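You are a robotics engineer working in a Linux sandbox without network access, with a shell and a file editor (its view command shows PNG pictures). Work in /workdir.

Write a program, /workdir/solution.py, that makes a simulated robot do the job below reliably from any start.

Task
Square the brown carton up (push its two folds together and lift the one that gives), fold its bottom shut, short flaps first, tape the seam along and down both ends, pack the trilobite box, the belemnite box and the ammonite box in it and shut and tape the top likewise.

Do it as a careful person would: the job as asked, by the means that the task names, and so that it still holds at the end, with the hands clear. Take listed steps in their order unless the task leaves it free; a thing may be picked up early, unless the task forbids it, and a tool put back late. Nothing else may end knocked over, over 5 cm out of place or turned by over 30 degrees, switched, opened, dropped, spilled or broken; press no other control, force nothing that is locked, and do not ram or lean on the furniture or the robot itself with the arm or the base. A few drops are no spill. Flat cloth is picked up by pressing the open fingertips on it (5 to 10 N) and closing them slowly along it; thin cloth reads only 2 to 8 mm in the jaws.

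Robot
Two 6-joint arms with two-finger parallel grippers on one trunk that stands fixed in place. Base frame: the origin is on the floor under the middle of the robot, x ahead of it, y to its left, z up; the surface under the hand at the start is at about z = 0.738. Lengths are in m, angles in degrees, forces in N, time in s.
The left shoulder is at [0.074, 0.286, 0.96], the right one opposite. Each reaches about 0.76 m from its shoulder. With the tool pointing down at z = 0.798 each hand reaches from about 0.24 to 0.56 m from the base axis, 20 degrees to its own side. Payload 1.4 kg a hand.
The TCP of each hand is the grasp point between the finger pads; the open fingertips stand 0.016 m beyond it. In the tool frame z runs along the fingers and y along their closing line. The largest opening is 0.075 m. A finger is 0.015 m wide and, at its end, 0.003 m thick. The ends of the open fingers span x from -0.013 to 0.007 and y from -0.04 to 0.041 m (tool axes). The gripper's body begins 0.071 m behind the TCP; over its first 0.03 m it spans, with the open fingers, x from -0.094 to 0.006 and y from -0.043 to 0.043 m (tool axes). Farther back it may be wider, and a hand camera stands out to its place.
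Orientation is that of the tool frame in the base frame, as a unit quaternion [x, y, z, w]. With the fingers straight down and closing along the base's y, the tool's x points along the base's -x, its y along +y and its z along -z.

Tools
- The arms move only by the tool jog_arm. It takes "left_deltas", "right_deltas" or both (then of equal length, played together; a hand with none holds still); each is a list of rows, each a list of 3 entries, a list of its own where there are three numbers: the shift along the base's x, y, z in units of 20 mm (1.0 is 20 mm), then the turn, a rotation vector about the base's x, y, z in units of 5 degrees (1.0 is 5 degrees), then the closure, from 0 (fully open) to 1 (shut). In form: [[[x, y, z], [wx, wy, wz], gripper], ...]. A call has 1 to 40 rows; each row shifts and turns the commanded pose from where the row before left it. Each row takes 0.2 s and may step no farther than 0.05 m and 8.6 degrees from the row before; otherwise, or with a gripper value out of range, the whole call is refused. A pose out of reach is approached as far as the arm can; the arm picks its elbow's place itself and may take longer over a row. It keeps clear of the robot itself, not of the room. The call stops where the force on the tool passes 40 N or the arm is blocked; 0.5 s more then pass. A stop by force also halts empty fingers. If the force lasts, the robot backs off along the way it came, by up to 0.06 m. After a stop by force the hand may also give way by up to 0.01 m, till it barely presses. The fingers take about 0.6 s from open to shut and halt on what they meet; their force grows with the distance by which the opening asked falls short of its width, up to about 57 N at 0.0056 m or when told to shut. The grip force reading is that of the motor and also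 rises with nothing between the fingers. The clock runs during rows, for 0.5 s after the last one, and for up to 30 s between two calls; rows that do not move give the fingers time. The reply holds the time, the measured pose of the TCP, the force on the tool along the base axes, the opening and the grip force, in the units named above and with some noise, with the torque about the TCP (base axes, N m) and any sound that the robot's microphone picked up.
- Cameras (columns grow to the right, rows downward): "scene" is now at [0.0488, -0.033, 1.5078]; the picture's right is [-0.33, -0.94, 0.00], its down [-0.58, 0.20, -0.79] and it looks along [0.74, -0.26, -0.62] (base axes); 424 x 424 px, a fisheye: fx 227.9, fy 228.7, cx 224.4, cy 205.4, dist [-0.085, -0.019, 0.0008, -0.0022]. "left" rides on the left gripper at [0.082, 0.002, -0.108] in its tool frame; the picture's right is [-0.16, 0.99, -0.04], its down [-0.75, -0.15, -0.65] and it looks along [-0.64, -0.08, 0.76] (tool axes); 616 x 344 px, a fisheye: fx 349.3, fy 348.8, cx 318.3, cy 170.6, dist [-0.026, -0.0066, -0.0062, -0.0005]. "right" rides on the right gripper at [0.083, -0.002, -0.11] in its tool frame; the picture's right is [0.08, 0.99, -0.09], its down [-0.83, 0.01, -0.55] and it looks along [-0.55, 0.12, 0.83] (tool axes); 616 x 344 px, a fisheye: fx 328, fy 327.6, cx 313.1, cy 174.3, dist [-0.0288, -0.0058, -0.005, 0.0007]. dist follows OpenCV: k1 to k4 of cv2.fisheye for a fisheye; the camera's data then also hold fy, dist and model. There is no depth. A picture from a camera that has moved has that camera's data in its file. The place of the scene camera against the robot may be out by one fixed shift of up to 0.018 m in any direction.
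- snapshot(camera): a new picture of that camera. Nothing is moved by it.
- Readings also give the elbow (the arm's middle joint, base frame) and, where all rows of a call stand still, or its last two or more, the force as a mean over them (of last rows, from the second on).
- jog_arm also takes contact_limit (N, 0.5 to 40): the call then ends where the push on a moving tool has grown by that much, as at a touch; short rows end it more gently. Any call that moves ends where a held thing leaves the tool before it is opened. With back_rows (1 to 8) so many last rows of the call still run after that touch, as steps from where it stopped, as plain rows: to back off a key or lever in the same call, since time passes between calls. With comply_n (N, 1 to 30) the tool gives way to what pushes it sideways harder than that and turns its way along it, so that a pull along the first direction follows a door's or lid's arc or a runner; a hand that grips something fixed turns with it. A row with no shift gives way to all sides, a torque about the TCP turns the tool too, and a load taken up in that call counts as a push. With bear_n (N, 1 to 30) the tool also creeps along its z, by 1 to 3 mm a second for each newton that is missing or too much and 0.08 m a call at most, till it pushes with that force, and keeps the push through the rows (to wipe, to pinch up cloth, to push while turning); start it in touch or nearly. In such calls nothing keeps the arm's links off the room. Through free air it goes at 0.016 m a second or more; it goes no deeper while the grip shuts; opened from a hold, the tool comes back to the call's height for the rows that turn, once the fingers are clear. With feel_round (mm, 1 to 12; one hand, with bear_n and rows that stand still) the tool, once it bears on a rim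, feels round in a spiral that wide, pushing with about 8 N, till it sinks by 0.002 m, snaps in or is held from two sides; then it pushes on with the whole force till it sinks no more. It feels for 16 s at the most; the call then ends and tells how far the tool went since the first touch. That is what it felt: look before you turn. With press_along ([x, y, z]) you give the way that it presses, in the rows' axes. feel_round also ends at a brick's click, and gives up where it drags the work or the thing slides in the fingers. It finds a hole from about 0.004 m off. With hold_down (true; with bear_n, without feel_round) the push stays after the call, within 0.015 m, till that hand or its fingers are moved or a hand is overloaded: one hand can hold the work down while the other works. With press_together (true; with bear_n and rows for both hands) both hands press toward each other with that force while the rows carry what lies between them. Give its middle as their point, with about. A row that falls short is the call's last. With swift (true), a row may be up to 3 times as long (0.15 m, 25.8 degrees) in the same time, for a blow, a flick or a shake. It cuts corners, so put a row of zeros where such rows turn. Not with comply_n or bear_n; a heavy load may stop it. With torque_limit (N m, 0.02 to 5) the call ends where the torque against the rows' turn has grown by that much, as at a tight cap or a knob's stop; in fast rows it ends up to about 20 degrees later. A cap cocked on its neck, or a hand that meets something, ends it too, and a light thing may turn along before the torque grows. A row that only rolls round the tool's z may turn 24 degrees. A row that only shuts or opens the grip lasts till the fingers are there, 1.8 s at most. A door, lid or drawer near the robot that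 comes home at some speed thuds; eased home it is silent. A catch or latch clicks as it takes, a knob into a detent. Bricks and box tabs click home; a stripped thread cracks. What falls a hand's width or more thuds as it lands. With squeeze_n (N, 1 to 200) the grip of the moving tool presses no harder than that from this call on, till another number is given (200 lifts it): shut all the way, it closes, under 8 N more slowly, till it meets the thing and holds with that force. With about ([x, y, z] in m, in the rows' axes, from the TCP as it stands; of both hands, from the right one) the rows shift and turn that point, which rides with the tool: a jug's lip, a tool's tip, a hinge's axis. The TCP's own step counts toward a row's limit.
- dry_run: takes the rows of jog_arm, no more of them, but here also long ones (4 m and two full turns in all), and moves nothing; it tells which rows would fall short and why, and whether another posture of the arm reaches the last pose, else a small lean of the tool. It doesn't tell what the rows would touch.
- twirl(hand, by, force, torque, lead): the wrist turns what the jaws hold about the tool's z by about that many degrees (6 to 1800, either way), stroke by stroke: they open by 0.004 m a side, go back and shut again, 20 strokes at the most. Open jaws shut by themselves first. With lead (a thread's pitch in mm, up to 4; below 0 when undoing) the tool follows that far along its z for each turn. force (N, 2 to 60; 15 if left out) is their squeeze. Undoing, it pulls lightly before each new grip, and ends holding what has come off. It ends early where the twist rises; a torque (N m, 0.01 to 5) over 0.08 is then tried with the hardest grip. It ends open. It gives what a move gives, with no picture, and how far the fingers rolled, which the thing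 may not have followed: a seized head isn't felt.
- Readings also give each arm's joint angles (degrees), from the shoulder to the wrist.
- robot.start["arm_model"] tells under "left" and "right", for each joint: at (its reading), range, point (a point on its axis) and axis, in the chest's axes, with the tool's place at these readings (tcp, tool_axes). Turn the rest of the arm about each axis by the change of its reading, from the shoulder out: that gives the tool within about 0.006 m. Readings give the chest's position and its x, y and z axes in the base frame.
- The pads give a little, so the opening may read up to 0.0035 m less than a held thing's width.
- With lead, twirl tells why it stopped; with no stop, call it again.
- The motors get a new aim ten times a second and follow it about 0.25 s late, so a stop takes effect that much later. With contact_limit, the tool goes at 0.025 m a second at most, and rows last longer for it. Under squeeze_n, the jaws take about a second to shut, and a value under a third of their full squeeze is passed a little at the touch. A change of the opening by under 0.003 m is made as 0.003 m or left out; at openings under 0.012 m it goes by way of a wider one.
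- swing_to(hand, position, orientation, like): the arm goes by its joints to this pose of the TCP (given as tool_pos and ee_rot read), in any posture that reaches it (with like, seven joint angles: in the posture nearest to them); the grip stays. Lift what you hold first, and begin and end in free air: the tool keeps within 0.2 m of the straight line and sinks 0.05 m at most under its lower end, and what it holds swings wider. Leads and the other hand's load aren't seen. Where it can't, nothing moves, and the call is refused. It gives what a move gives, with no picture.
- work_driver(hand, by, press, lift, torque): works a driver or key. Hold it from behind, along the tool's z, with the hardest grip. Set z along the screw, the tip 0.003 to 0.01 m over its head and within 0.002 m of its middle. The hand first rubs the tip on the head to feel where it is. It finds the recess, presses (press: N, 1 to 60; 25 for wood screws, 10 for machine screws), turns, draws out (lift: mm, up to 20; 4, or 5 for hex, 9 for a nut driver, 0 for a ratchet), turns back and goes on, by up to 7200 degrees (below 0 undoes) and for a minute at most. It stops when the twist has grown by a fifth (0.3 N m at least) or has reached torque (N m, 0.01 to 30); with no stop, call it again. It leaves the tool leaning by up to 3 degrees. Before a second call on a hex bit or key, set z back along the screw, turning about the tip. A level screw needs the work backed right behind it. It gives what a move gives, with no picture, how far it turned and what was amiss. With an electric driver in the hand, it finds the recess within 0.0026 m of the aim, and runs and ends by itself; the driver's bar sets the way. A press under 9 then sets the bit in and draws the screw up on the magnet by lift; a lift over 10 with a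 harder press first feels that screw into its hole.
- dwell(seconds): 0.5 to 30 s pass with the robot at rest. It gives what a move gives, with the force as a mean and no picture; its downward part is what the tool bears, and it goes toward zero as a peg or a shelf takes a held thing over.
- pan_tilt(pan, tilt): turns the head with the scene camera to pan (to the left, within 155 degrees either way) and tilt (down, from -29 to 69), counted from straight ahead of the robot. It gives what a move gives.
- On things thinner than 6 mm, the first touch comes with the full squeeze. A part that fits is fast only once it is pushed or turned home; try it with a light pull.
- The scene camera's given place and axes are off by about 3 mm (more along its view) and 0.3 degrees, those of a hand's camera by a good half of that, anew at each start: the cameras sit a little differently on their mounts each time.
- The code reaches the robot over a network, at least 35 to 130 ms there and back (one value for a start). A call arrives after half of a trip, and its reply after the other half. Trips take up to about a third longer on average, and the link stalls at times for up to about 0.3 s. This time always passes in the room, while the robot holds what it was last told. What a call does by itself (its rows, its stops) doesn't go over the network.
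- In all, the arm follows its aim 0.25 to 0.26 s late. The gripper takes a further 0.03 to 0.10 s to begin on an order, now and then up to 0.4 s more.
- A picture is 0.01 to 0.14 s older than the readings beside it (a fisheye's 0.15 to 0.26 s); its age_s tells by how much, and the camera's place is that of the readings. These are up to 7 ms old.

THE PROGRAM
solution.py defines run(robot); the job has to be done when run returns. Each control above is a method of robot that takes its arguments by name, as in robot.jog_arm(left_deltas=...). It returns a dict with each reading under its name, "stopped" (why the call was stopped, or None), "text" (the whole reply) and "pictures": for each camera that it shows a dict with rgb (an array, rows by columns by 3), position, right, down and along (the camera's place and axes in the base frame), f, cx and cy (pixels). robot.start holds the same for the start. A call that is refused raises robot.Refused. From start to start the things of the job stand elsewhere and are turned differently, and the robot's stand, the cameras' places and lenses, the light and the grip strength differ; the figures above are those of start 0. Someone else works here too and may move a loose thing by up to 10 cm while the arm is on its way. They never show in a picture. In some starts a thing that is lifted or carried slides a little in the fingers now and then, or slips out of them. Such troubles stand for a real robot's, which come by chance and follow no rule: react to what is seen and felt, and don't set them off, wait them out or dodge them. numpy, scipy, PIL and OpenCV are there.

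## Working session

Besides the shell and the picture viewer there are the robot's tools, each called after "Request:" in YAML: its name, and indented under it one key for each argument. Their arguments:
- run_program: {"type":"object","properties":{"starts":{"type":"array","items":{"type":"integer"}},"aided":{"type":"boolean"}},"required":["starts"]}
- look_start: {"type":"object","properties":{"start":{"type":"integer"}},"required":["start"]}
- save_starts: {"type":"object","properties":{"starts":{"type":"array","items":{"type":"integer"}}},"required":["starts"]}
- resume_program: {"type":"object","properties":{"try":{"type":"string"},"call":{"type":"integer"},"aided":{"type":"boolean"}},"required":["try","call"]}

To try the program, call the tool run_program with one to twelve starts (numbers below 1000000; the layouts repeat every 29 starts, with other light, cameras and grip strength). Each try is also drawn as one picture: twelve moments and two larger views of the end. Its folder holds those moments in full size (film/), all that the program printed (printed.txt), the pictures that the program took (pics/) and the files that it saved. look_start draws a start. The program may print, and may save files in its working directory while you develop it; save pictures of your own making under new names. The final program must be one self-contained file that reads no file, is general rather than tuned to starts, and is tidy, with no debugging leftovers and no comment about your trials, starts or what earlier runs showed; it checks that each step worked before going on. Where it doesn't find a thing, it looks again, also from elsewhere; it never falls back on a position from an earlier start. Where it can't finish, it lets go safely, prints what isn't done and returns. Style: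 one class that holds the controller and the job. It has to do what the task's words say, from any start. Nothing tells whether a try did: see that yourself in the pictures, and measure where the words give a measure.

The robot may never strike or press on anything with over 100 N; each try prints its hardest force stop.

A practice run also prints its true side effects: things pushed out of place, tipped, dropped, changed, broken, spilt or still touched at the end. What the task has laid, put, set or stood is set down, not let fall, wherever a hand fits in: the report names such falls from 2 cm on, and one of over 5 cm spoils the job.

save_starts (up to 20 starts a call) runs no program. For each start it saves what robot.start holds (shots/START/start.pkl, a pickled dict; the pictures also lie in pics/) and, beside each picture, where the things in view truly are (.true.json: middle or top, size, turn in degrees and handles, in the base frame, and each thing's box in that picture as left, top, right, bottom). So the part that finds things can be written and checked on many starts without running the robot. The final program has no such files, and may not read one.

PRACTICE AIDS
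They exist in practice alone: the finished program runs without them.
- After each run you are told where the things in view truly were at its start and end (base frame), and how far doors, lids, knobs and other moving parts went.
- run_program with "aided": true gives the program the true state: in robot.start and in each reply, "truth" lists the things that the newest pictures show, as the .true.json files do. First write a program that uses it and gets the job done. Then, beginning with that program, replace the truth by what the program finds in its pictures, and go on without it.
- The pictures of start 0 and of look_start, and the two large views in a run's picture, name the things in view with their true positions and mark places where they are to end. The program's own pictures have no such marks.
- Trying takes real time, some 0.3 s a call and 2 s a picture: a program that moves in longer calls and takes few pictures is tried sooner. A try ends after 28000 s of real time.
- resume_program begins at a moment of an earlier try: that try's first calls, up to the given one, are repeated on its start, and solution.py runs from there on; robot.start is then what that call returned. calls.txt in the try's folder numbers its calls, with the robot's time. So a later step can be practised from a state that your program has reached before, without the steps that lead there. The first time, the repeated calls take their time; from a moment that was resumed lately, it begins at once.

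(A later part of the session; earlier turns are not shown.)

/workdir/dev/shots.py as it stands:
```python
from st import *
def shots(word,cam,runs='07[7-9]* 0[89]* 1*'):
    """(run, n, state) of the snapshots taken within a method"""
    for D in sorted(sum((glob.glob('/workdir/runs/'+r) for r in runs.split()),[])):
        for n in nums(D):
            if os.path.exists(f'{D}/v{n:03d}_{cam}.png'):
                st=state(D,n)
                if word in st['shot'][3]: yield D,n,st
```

```bash
cd /workdir && ls && wc -l src/*.py && dev/sum 093
```

```text
dev
pics
runs
shots
solution.py
src
start0
   148 src/a_head.py
   140 src/b_shapes.py
   194 src/c_sight.py
    41 src/d_ways.py
   264 src/m_motion.py
   240 src/n_look.py
   296 src/o_carton.py
   346 src/p_tape.py
   173 src/q_pack.py
  1842 total
093_start2030 L0 t1172 [30 171 183 236 372 381 393 452 472 512 560] err [ 7. -1.] flanks=22 2priseF=6 5lay_stripF=1 strips=6 picks=12 12lay_stripF=1 priser:gun-9
    118:settle<prise STOP  row 3 (right hand): the force on the tool passed its limit at 40; 173:seen mv5 q0.95 err[14,-3]-1; tape17/0.15; 421:jaws<pick_up STOP  row 4 (right hand): the held thing left the tool; the commanded ; tape17/0.03; tape17/0.02; 663:hug<shove reach; TROUBLE the carton is out of reach
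093_start2031 L1 t1185 [30 71 83 131 311 323 335 373 444 483 531 615 DONE] err [-3.  2.] flanks=9 strips=7 picks=15
    tape17/0.05; 200:seen mv27 q0.93 err[3,0]-1; 207:hug<shove reach; 207:seen mv47 q0.91 err[8,0]-3; tape17/0.05; tape17/0.03; tape17/0.05; 385:take_box<pack STOP  row 9 (left hand): the held thing left the tool; the commanded p
093_start2035 L5 t1256 [30 71 83 131 378 387 399 422 445 470 519 669 DONE] err [ 0. -3.] flanks=9 strips=6 picks=9 12lay_stripF=1
    tape17/0.03; 169:take_gun<lay_strip STOP  row 24 (right hand): the held thing left the tool; the commanded; 169:thud; tape17/0.06; 262:seen mv32 q0.97 err[5,-7]0; 286:take_gun<lay_strip STOP  row 30 (right hand): the held thing left the tool; the commanded; 286:thud; 336:jaws<let_go reach; tape17/0.02; 497:bend_long<shut_far reach; 526:jaws<pick_up STOP  row 4 (right hand): the held thing left the tool; the commanded ; ...; tape17/0.03; 681:jaws<let_go reach
093_start2049 L19 t893 [30 70 82 130 218 227 239 261 283 323 371 458 DONE] err [0. 0.] flanks=9 picks=10
    168:seen mv26 q0.97 err[5,-3]1; 408:seen mv8 q0.53 err[4,1]2
093_start2050 L20 t759 [30 71 83 131 217 226 238 277 336] err [1. 2.] flanks=6 shorts=2 longs=2 strips=2 picks=15
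    169:seen mv62 q0.80 err[9,-1]0; 174:seen mv13 q0.73 err[14,-3]-3; tape17/0.26; 290:travel<put_down STOP  row 5 (left hand): the held thing left the tool; the commanded p; 372:thud; TROUBLE the ammonite box doesn't go into the carton
093_start2051 L21 t927 [30 71 83 131 216 225 237 276 316 354 403 488 DONE] err [2. 5.] flanks=9 picks=12
    157:jaws<let_go reach; 168:seen mv32 q0.95 err[10,3]-0; 480:jaws<let_go reach
```

```bash
cd /workdir && cat src/p_tape.py
```

```text
    # ------------------------------------------------------------------ flaps

    def on_flap(self, face, angle, radius=FLAP, out=CARD):
        return at(self.carton, flap_point(self.form.rim, self.form.skew, face, angle, radius, out))

    def outward(self, face):
        return frame(self.carton)[1] @ wall(face, self.form.skew)[1]

    def set_flaps(self, **angles):
        self.set_carton(self.carton, flaps=tuple(angles.get(face, angle) for face, angle in zip(FACES, self.form.flaps)))

    def plan_short(self, face):
        """The right hand's axes with which its fingers' backs lie on a short flap, so flat that they don't wedge the carton away."""
        sways = grid(range(-30, 31, 5), range(-40, 41, 5))
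        axes = rot("z", heading(-self.outward(face)) + sways[:, 0]) @ rot("y", -17) @ rot("x", sways[:, 1]) @ rot("y", -129)
        ease = np.min([self.ease("right", p, axes, CORNER, carton=self.obstacles["carton"][2:4])
                       for p in (self.on_short(face, 0) + 0.03 * Z, self.on_short(face, 106, 0.052))], 0)
        return least(axes, np.abs(sways).sum(1) / 100 - ease)

    def on_short(self, face, angle, radius=FLAP):
        return self.on_flap(face, angle, radius) + 0.008 * (face == "left") * self.outward("near")

    def press_short(self, face):
        """Press on a short flap's edge, bend it in past level and hold it there."""
        for _ in range(5):
            self.shove(self.spot, 0.03 if face == "left" else 0.05)
            self.rest("left", out=10)
            axes, first, self.closure["right"] = self.plan_short(face), self.form.flaps[face == "right"], 1.0
            self.travel({"right": (self.on_short(face, first) + 0.033 * Z, axes)}, BACK)
            if self.track() > 0.015:
                continue
            normal = self.outward(face)
            self.move("right", (self.on_short(face, first) + 0.003 * normal + 0.008 * Z, axes), point=BACK, step=0.012)
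            self.move("right", *[(self.on_short(face, angle), axes, -10 * Z - 2 * normal) for angle in (8, 15, 22) if angle > first],
                      *[(self.on_short(face, angle), axes, -4.5 / np.sin(np.radians(angle)) * Z) for angle in range(30, 73, 7)], point=BACK)
            self.set_flaps(**{face: 65})
            self.track()
            radius = np.clip(np.linalg.norm((self.aimed("right", CORNER)[0] - self.on_flap(face, 0, 0)) @ np.c_[normal, Z]), 0.044, 0.056)
            self.move("right", *[(self.on_short(face, angle, radius), axes, -5.5 * Z) for angle in range(80, 109, 7)], point=CORNER)
            if self.miss("right", CORNER)[2] > 0.004:
                self.nudge("right", TCP, -9 * Z, CORNER)
            self.set_flaps(**{"right": 90, face: 90})
            if self.track() < 0.025 and self.miss("right", CORNER)[2] < 0.01:
                return
            self.release_short(face, 35)
        raise Trouble(f"the {face} flap doesn't fold")

    def release_short(self, face, rest):
        """Let a short flap spring back to about this angle."""
        axes = self.aim["right"][1]
        self.move("right", *[(self.on_short(face, angle, 0.05), axes) for angle in (95, 80, 65, 50)],
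                  (self.on_short(face, 50, 0.05) + 0.07 * Z, axes), point=CORNER)
        self.set_flaps(**{"right": 60, face: rest})
        self.track()

    def long_pose(self, face, angle, lean, depth=0.016):
        """The fingertips' place and the axes of a hand that holds a long flap by its left edge."""
        along, up = frame(self.carton)[1][:, 1], unit(self.on_flap(face, angle) - self.on_flap(face, angle, 0))
        return (self.on_flap(face, angle, 0.06, CARD / 2) + (LONG / 2 - 0.004 - depth) * along,
                np.c_[-up, np.cross(along, up), -along] @ rot("y", lean))

    def plan_long(self, face):
        leans, far = np.arange(-20, 31, 3), face == "far"
        ease = np.min([self.ease("left", *self.long_pose(face, angle, leans, depth), carton=self.obstacles["carton"][2:2 + far],
                                 other=far and angle < 50 and self.aim["right"])
                       for angle, depth in ((0, -0.03), (0, 0.016), (38, -0.03), (38, 0.016), (55, 0.016), (70, 0.016))], 0)
        return least(leans, np.abs(leans - 15) / 150 - np.minimum(ease, 0.5 + ease / 4))

    def bend_long(self, face, lean, force, *angles):
        self.move("left", *[(*self.long_pose(face, angle, lean), -force * Z) for angle in angles], turn=4)
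        self.set_flaps(**{face: angles[-1]})

    def crease_long(self, face):
        """Take a long flap by its left edge and bend it in half way; return the hand's lean."""
        for first in self.form.flaps[2 + (face == "far")] * np.array([1, 1, 0.5, 1, 0]):
            lean, self.closure["left"] = self.plan_long(face), 0.45
            self.travel({"left": self.long_pose(face, first, lean, -0.03)})
            if self.track() > 0.015:
                continue
            self.move("left", self.long_pose(face, first, lean, -0.01), self.long_pose(face, first, lean), step=0.012)
            self.jaws("left", 0, squeeze_n=40)
            self.bend_long(face, lean, 8, *np.linspace(first, 42, 4))
            if self.width("left") > 0.0015:
                return lean
            self.jaws("left", 0.04)
            self.move("left", self.long_pose(face, 30, lean, -0.03))
            self.set_flaps(**{face: first})
        raise Trouble(f"the {face} flap doesn't fold")

    def shut_far(self):
        """Bend the far flap over the short ones with the left hand, and let the right hand take it over."""
        for _ in range(3):
            lean = self.crease_long("far")
            self.nudge("right", 0.095 * Z + 0.03 * self.outward("right"), point=CORNER, step=0.018)
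            press = at(self.carton, 0.026, -0.06, self.form.rim + CARD)
            axes = self.stance("right", [press, press + 0.08 * Z], frame(self.carton)[1] @ squeeze_axes(1, 0, -20, 28, 20),
                               carton=placed(self.carton, standing_carton(self.form.rim, [90, 90, 50, 90], 0)[2:3]))[0]
            self.travel({"right": (press + 0.08 * Z, axes)})
            self.bend_long("far", lean, 5, 54, 66, 80, 74)
            self.move("right", (press + 0.025 * Z, axes), (press + 0.012 * Z, axes, -5 * Z), step=0.012)
            self.bend_long("far", lean, 0, 74)
            self.jaws("left", 0.013)
            self.move("left", self.long_pose("far", 76, lean, -0.03), step=0.012)
            self.move("right", (press, axes, -9 * Z))
            self.set_flaps(far=90)
            if self.track() < 0.02 and abs(self.miss("right")[2]) < 0.009:
                return
            self.nudge("right", 0.02 * Z)
            self.set_flaps(far=35)
        raise Trouble("the far flap can't be held shut")

    def hold_flaps(self):
        """Press both long flaps shut with the open fingers of the left hand."""
        def seam(x, z):
            return at(self.carton, x, 0.055, self.form.rim + z)

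        near, far = self.form.flaps[2:]
        aside, above = -0.02 * (near < 90 <= far), 0.02 + FLAP * np.cos(np.radians(near))
        for force in (18, 18, 15, 15, 12):
            axes = self.stance("left", [seam(0, 0.004), seam(aside, above)], frame(self.carton)[1] @ squeeze_axes(-1, 10, 0, 52, -90),
                               carton=[], opening=OPENING)[0]
            self.closure["left"] = 0.4 * (far == 90)
            self.travel({"left": (seam(aside, above + 0.015), axes)})
            if self.track() > 0.015:
                continue
            self.move("left", (seam(aside, 0.55 * above), axes),
                      (seam(aside / 4, 0.3 * above), axes, 70 * aside * self.outward("near") - 3 * Z), step=0.01)
            self.closure["left"] = 0.4
            pressed = self.move("left", (seam(0, 0.004), axes, -8 * Z), (seam(0, 0.004), axes, -force * Z), step=0.008)
            if pressed and abs(self.miss("left")[2] + 0.006) < 0.012:
                return self.set_flaps(near=90, far=90)
            self.move("left", (seam(0, above), axes))
        raise Trouble("the long flaps can't be held shut")

    def fold_flaps(self):
        """Fold the upper flaps in, the short ones first, hand over hand. In the end the left hand holds them shut."""
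        self.press_short("right")
        self.release_short("right", 60)
        self.press_short("left")
        self.shut_far()
        lean = self.crease_long("near")
        self.bend_long("near", lean, 6, 54, 66, 80)
        self.bend_long("near", lean, 0.5, 60, 38)
        self.jaws("left", 0.02)
        self.move("left", self.long_pose("near", 38, lean, -0.03), step=0.015)
        self.set_carton(self.carton, skew=0.0)
        self.hold_flaps()
        self.nudge("right", TCP)
        self.nudge("right", 0.06 * Z + 0.02 * self.outward("right"))

    # ------------------------------------------------------------------ the tape gun

    def pick_up(self, hand, name, widths, weight, centre, balls, squeeze):
        """Shut the fingers on a thing and take its weight; False if their opening doesn't fit it."""
        self.settle(hand, tries=2)
        opening, (p, axes) = self.width(hand), self.aimed(hand)
        self.jaws(hand, 0, squeeze_n=squeeze)
        if not widths[0] < self.width(hand) < widths[1]:
            self.jaws(hand, opening)
            self.nudge(hand, 0.08 * Z)
            return False
        self.load[hand], self.cargo[hand] = (weight, (centre - p) @ axes), np.c_[(balls[:, :3] - p) @ axes, balls[:, 3]]
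        self.taken[hand] = name, self.width(hand), (p, axes)
        del self.obstacles[name]
        return True

    def let_go(self, hand, opening):
        self.load[hand], self.cargo[hand] = (0.0, TCP), ()
        del self.taken[hand]
        self.nudge(hand, TCP)
        self.jaws(hand, opening)

    def put_down(self, hand, p, axes, point=TCP):
        self.travel({hand: (p + 0.04 * Z, axes)}, point)
        self.move(hand, (p, axes), point=point, step=0.008)
        self.let_go(hand, 0.066)
        self.nudge(hand, 0.09 * Z)

    def gun_pose(self, place, grip, above=0.0):
        turn, (axes, spot) = rot("z", place[..., 3]), GRIPS[grip]
        return place[..., :3] + turn @ (spot if self.face > 0 else spot * [1.3, -1, 1]) + (GUN_HEIGHT + above) * Z, turn @ axes

    def gun_ease(self, places, grip):
        return np.min([self.ease("right", *self.gun_pose(np.array(places), grip, above), TCP, gun=[]) for above in (0, 0.09)], 0)

    def find_gun(self):
        """Look for the gun from the hand, else from the head. After a fall it may lie on either face."""
        for out in (None, 80, 95, 10):
            if out:
                self.rest("right", out=out)
            view, spot = (self.look(), self.spot_gun) if out else (self.look("right"), self.spot_hub)
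            seen = [(*spot(view, face), face) for face in ((1, -1) if "gun" in self.fallen else (1,))]
            place, score, face = max(seen, key=lambda guess: guess[1] + guess[2] * (0.02 if out else 0.25))
            self.note(*[guess[1] for guess in seen], face)
            if score > (0.4 if out else 0.55):
                self.face = face
                return self.set_gun(place)
        raise Trouble("the tape gun isn't to be seen")

    def hover(self, grip):
        """Bring the open right hand over the gun and look; False if the gun lies elsewhere."""
        before, self.closure["right"] = self.gun, 0.1
        self.travel({"right": self.gun_pose(np.r_[at(before, 0.03 * X), before[3]], grip, 0.1)}, TCP)
        self.find_gun()
        return apart(np.r_[(self.gun - before)[:3], wrap(self.gun[3] - before[3])]) < 0.03

    def take_gun(self, grip):
        for _ in range(5):
            if not self.hover(grip):
                continue
            self.move("right", self.gun_pose(self.gun, grip, 0.05), self.gun_pose(self.gun, grip), point=TCP, step=0.018)
            middle, self.gun_home = self.gun + [0, 0, GUN_HEIGHT, 0], self.gun if self.gun_home is None else self.gun_home
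            if self.pick_up("right", "gun", (0.015, 0.03), GUN_WEIGHT, at(middle, 0.03 * X),
                            np.c_[at(middle, GUN_BALLS[:, :3] * [1, self.face, 1]), GUN_BALLS[:, 3]], 200):
                return self.nudge("right", 0.04 * Z, step=0.012)
        raise Trouble("the tape gun can't be picked up")

    def put_gun(self, place, grip):
        self.put_down("right", *self.gun_pose(place, grip))
        self.set_gun(place)

    def move_gun(self, place):
        """Lay the gun at a place, with the grip that suits both ends of the way; False if it isn't seen there."""
        grip = max(GRIPS, key=lambda grip: min(*self.gun_ease([self.gun, place], grip), 0.1))
        self.take_gun(grip)
        self.put_gun(place, grip)
        return self.hover(grip)

    def hoist(self, place, roll):
        turn = rot("z", place[..., 3])
        return [(place[..., :3] + turn @ [along, HANDLE[1] * self.face, GUN_HEIGHT + above], turn @ rot("y", lean) @ DOWN @ rot("z", roll))
                for along, above, lean in HOIST]

    def turn_gun_over(self):
        """Raise the handle in a light grip till it is in line with the fingers, roll it by half a turn and lower it again."""
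        places = self.places(0.02, range(0, 91, 10), self.parking, 0.1)
        things, felt = self.room(places, np.vstack([border(0.15, 0.06, 0.02), [0.02 * Z]]), "gun")
        ease = np.min([self.ease("right", *pose, TCP, gun=[]) for roll in (0, 180) for pose in self.hoist(places, roll)], 0)
        face = self.face
        if not self.move_gun(least(places, 8 * lack(things, 0.03) + 5 * lack(felt, 0.01) + lack(ease, 0.6))) or self.face != face:
            return
        up, down = self.hoist(self.gun, 0), self.hoist(self.gun, 180)[::-1]
        self.move("right", up[1], up[0], point=TCP, step=0.018)
        if self.pick_up("right", "gun", (0.015, 0.03), GUN_WEIGHT / 2, up[0][0], np.zeros((0, 4)), 12):
            self.move("right", *up[1:], point=TCP, step=0.015)
            self.jaws("right", 0, squeeze_n=200)
            p, axes = up[-1][0] + 0.04 * Z, up[-1][1]
            way = max((-90, 90), key=lambda roll: self.margin("right", p, axes @ rot("z", roll)))
            self.move("right", *[(p, axes @ rot("z", roll)) for roll in (0, way, 180)], down[0], point=TCP, step=0.015)
            self.jaws("right", 0, squeeze_n=12)
            self.move("right", *down[1:], point=TCP, step=0.015)
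            self.let_go("right", 0.066)
            self.nudge("right", 0.09 * Z)
            self.face = -face
            self.set_gun(np.r_[at(self.gun, 2 * face * HANDLE[1] * Y), self.gun[3]])

    def park_gun(self, flat_spot):
        """Lay the gun out of the carton's way, turned so that the hand can take it for taping."""
        places = self.places(0.02, range(10, 81, 10), self.gun, 0.25)
        things = self.room(places, GUN_BALLS[:, :3] + 0.02 * Z, "gun")[0] - 0.02
        head, handle = (self.room(places, outline)[1] for outline in (np.vstack([ring(ROLL, 0.055), GUN_BALLS[-4:, :3]]), GUN_BALLS[:4, :3]))
        busy = [box for place in (self.carton, flat_spot) for box in placed(place, FLAT + [(-0.22 * Y, np.eye(3), np.array([0.08, 0.05, 0.1]))])]
        busy += placed(self.spot, [(-0.08 * Y, np.eye(3), np.array([0.13, 0.16, 0.1]))])
        clear = np.min([box_distance(at_all(places, GUN_BALLS[:, :3]), box) - GUN_BALLS[:, 3] for box in busy], (0, 2))
        ease = np.min([self.gun_ease(places, grip) for grip in GRIPS], 0)
        self.parking = least(places, np.linalg.norm((places - self.gun) * [1, 1, 0, 0.001], axis=1) + lack(ease, 0.5) + 3 * lack(ease, 0.2)
                             + 8 * (lack(things, 0.02) + lack(head, 0.02) + lack(handle, -0.03)) + 4 * lack(clear, 0.02))
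        self.carry_gun(self.parking)

    def carry_gun(self, place):
        """Bring the gun to a place, lying on its proper face."""
        for _ in range(7):
            try:
                if self.face < 0:
                    self.turn_gun_over()
                elif self.move_gun(place) and self.face > 0:
                    return self.fallen.discard("gun")
            except Slip:
                self.find_gun()
        raise Trouble("the tape gun can't be brought to its place")

    def lay_strip(self):
        """While the left hand holds the flaps down, tape up the right end and along the seam to past its middle."""
        self.take_gun("taping")
        own, spot = GRIPS["taping"]
        roller = (ROLLER + [-0.009, 0.003, 0] - spot) @ own

        def stop(y, z, pitch=90, push=TCP):
            return (at(self.carton, 0, y, self.form.rim + z), rot("z", self.carton[3] - 90) @ rot("y", pitch) @ rot("x", 90) @ own,
                    frame(self.carton)[1] @ push)

        def roll(*stops, step=0.008):
            self.move("right", *stops, point=roller, step=step, turn=3)
            return "rip" in str(self.reading.get("heard"))

        self.travel({"right": stop(-0.17, 0)[:2]}, roller)
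        self.track()
        roll(stop(-0.13, -0.052), step=0.015)
        self.settle("right", point=roller, within=0.003)
        end = roll(*[stop(-0.116, z, 90, 6.5 * Y) for z in (-0.052, -0.052, -0.028)], step=0.006)
        edge = -0.097 + np.clip(self.miss("right", roller) @ self.outward("left"), -0.008, 0.015)
        roll(stop(-0.116, -0.004, 90, 6.5 * Y), step=0.004)
        roll(stop(-0.118, 0.005), stop(-0.118, 0.03), stop(edge, 0.03, 85), step=0.012)
        self.settle("right", point=roller, within=0.003)
        roll(stop(edge, 0.016, 85, -7 * Z), step=0.005)
        if self.miss("right", roller)[2] < -0.018:
            roll(stop(-0.125, 0.03, 85), stop(edge + 0.015, 0.03, 85), stop(edge + 0.015, 0.016, 85, -7 * Z))
        top = roll(stop(0.012, 0.016, 85, Y - 7 * Z), step=0.01)
        roll(stop(0.012, 0.016, 85), stop(0.012, 0.03, 85), stop(-0.04, 0.13, 85), step=0.02)
        self.peek("right")
        self.put_gun(self.parking, "taping")
        return end and top

    def is_taped(self):
        """Whether the right hand's camera sees tape on the right end and along the right half of the seam."""
        rim, self.closure["right"] = self.form.rim, 0.0
        self.travel({"right": (at(self.carton, 0.012, -0.18, rim + 0.08), squeeze_axes(1, self.carton[3], -10, 17, 90))})
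        line = np.vstack([grid([0], [-LONG / 2 - CARD], rim - np.arange(0.003, 0.036, 0.008)), grid([0], np.arange(-0.1, -0.01, 0.008), [rim + CARD])])
        stripe = self.stripe(self.look("right"), line)
        self.note(stripe)
        return (stripe < TAPED).sum() < 2 and len(stripe) > 0.7 * len(line)

    def tape_end(self):
        """Lay a strip until it is seen to lie there, and take the left hand off the flaps."""
        ripped = 0
        for _ in range(6):
            try:
                ripped += self.lay_strip()
            except Slip:
                self.find_gun()
                self.carry_gun(self.parking)
            if ripped == 3 or self.is_taped():
                self.nudge("left", TCP)
                self.nudge("left", 0.07 * Z)
                return
        raise Trouble("the tape doesn't stick")

    def tape(self):
        """Tape the seam along and down both ends, with one strip from each end."""
        self.tape_end()
        self.set_carton(self.carton - [0, 0, 0, 180])
        self.shove(self.spot)
        self.rest("right")
        self.hold_flaps()
        self.tape_end()
```

```bash
cd /workdir && cat dev/t_tape.py && dev/py dev/t_tape.py '093*'; cat src/d_ways.py
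```

```text
from shots import *
I=[]
for D,n,st in shots('is_taped','right',sys.argv[1]):
    d=load(D,n); v=view(d,st); rim=d.form.rim
    line = np.vstack([grid([0], [-LONG / 2 - CARD], rim - np.arange(0.003, 0.036, 0.008)), grid([0], np.arange(-0.1, -0.01, 0.008), [rim + CARD])])
    s=d.stripe(v,line)
    if len(s)<15 or np.sort(s)[1]<.3:
        im=(v['rgb']*(.6+.4*v['clear'][...,None])).astype(np.uint8).copy()
        for p in project(v, at(d.carton, line + grid([-0.048, -0.008, 0.008, 0.048], [0], [0])[:, None])).reshape(-1,2): cv2.circle(im,(int(p[0]),int(p[1])),2,(0,255,255),-1)
        cv2.putText(im,f'{D[-4:]} {n}',(5,25),0,.9,(255,255,0),2); I.append(cv2.resize(im,None,fx=.7,fy=.7)); print(D[-4:],n,r3(s,2))
show(I[:9],3)
2030 268 [0.72,0.59,0.79,0.78,0.79,0.88,0.1,0.22,0.22,0.28,0.24,0.31,0.24,0.32,0.27,0.23,0.15]
2030 589 [0.04,0.05,0.02,0.03,0.03,0.23,0.14,0.18,0.13,0.09,0.1,0.1,0.07,0.1,0.1,0.07,0.09]
2030 618 [0.02,0.05,0.02,0.03,0.03,0.07,0.52,0.91,0.91,0.9,0.89,0.89,0.88,0.87,0.9,0.88,0.9]
2031 163 [0.08,0.05,0.05,0.04,0.05,0.32,0.23,0.32,0.48,0.61,0.74,0.8,0.86,0.89,0.89,0.88,0.87]
2031 248 [0.03,0.05,0.06,0.07,0.08,0.09,0.26,0.43,0.57,0.71,0.8,0.84,0.91,0.91,0.93,0.9,0.92]
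2031 281 [0.05,0.07,0.06,0.04,0.03,0.28,0.01,0.04,0.14,0.32,0.48,0.6,0.7,0.8,0.84,0.84,0.87]
2031 322 [0.05,0.14,1.03,0.08,0.01,0.1,0.09,0.11,0.13,0.14,0.14,0.14,0.12,0.13,0.17,0.18,0.2]
2035 160 [0.58,0.58,0.56,0.57,0.56,0.21,0.07,0.03,0.01,0.08,1.06,1.03,1.02,1,0.99,1,0.98]
2035 226 [0.57,0.57,0.56,0.56,0.54,0.14,0.08,0.06,0.05,0.02,1.03,1.05,1.03,1.03,1.02,1.01,0.99]
2035 343 [0.28,0.09,0.02,0.02,0,0.14,0.07,0.11,0.12,0.14,0.13,0.1,0.08,0.08,0.16,0.8,1]
2035 553 [0.22,0.07,0.05,0.06,0.02,0.18,0.07,0.08,0.05,0.04,0.01,0.03,0.01,0.01,0.01,0.02,0.05]
2035 635 [0.47,0.07,0.02,0.03,0.04,1.16,1.1,1.07,1.08,1.03,1.04,1.03,0.93,1.04,1.03,1.03,0.99]
2050 214 [0.23,0.26,0.28,0.3,0.3,0.45,0.82,0.75,0.77,0.77,0.78,0.79,0.82,0.77,0.74,0.72,0.7]
# Ways to hold and to press. The best place for the work, which both hands reach well (x, y, heading):
IDEAL = np.array([0.45, -0.2, 0, 10])
# From this difference in tint on, the seam counts as taped.
TAPED = 0.24
# Where two fingertips squeeze the carton, by its posture or the height of its rim: half its size along x and y, height, force.
HUGS = {"flat": (0.095, 0.14, 0.011, 4), "lying": (0, LONG / 2 + CARD, 0.03, 3.5),
        UPENDED: (SHORT / 2 + CARD, LONG / 2 + CARD, 0.088, 3.5), UPRIGHT: (SHORT / 2 + CARD, LONG / 2 + CARD, 0.07, 6)}
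# A squeezing hand's twist, pitch, lean and roll, and the share of the carton's turn that it leaves out.
SQUEEZES = np.vstack([grid(range(-45, 46, 15), [0], (27, 38, 50, 62), range(0, 360, 45), (0, 0.5)),
                      grid(range(-30, 31, 30), (-45, -25, 25), (27, 42), range(0, 360, 90), (0, 0.5))])
# The tool's axes and its TCP in the gun's frame.
GRIPS = {"carrying": (rot("y", -12) @ DOWN, np.array([-0.062, -0.0175, -0.005])),
         "taping": (rot("y", -24) @ DOWN @ rot("z", 180), np.array([-0.047, -0.0175, -0.002]))}
# The way of a hand that raises the end of the gun's handle till it is in line with the fingers: along it, above it, lean.
HOIST = np.array([[-0.105, -0.004, -30], [-0.095, 0.05, -32], [-0.068, 0.1, -35], [-0.03, 0.147, -40], [-0.008, 0.167, -45]])
# The point on the sloping backs of the shut fingers that presses on a flap's edge, and the corner where they end.
BACK, CORNER = np.array([[-0.025, 0, 0.001], [-0.012, 0, 0.016]])
# A hold on a box is the box's place, the hand's tilt sideways, its lean lengthways and how far from the middle it grips.
HOLDS = grid([0], [0], [0], (0, 180), (-24, -12, 0, 12, 24), (-53, -41, -29, -17, -5, 7, 19, 31, 43), (-0.016, 0))
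STRAIGHT = (HOLDS[:, 4] == 0) & (HOLDS[:, 5] == -5) & (HOLDS[:, 6] < 0)
# The boxes go into the carton in a row: how far along it, and with which tilt.
SLOTS = {"trilobite": (-0.055, -20), "belemnite": (0.055, 20), "ammonite": (0, 0)}


def box_pose(hold, above=0.0):
    turn = rot("z", hold[..., 3]) @ rot("x", hold[..., 4])
    return hold[..., :3] + turn[..., 0] * hold[..., 6:] - 0.015 * turn[..., 2] + above * Z, turn @ rot("y", hold[..., 5]) @ DOWN


def squeeze_axes(side, twist, pitch, lean, roll=0):
    return rot("z", twist) @ rot("y", pitch) @ rot("x", side * lean) @ rot("z", roll) @ DOWN


def least(places, cost):
    return places[np.argmin(cost)]


def lack(value, wanted):
    return np.maximum(wanted - value, 0)
```

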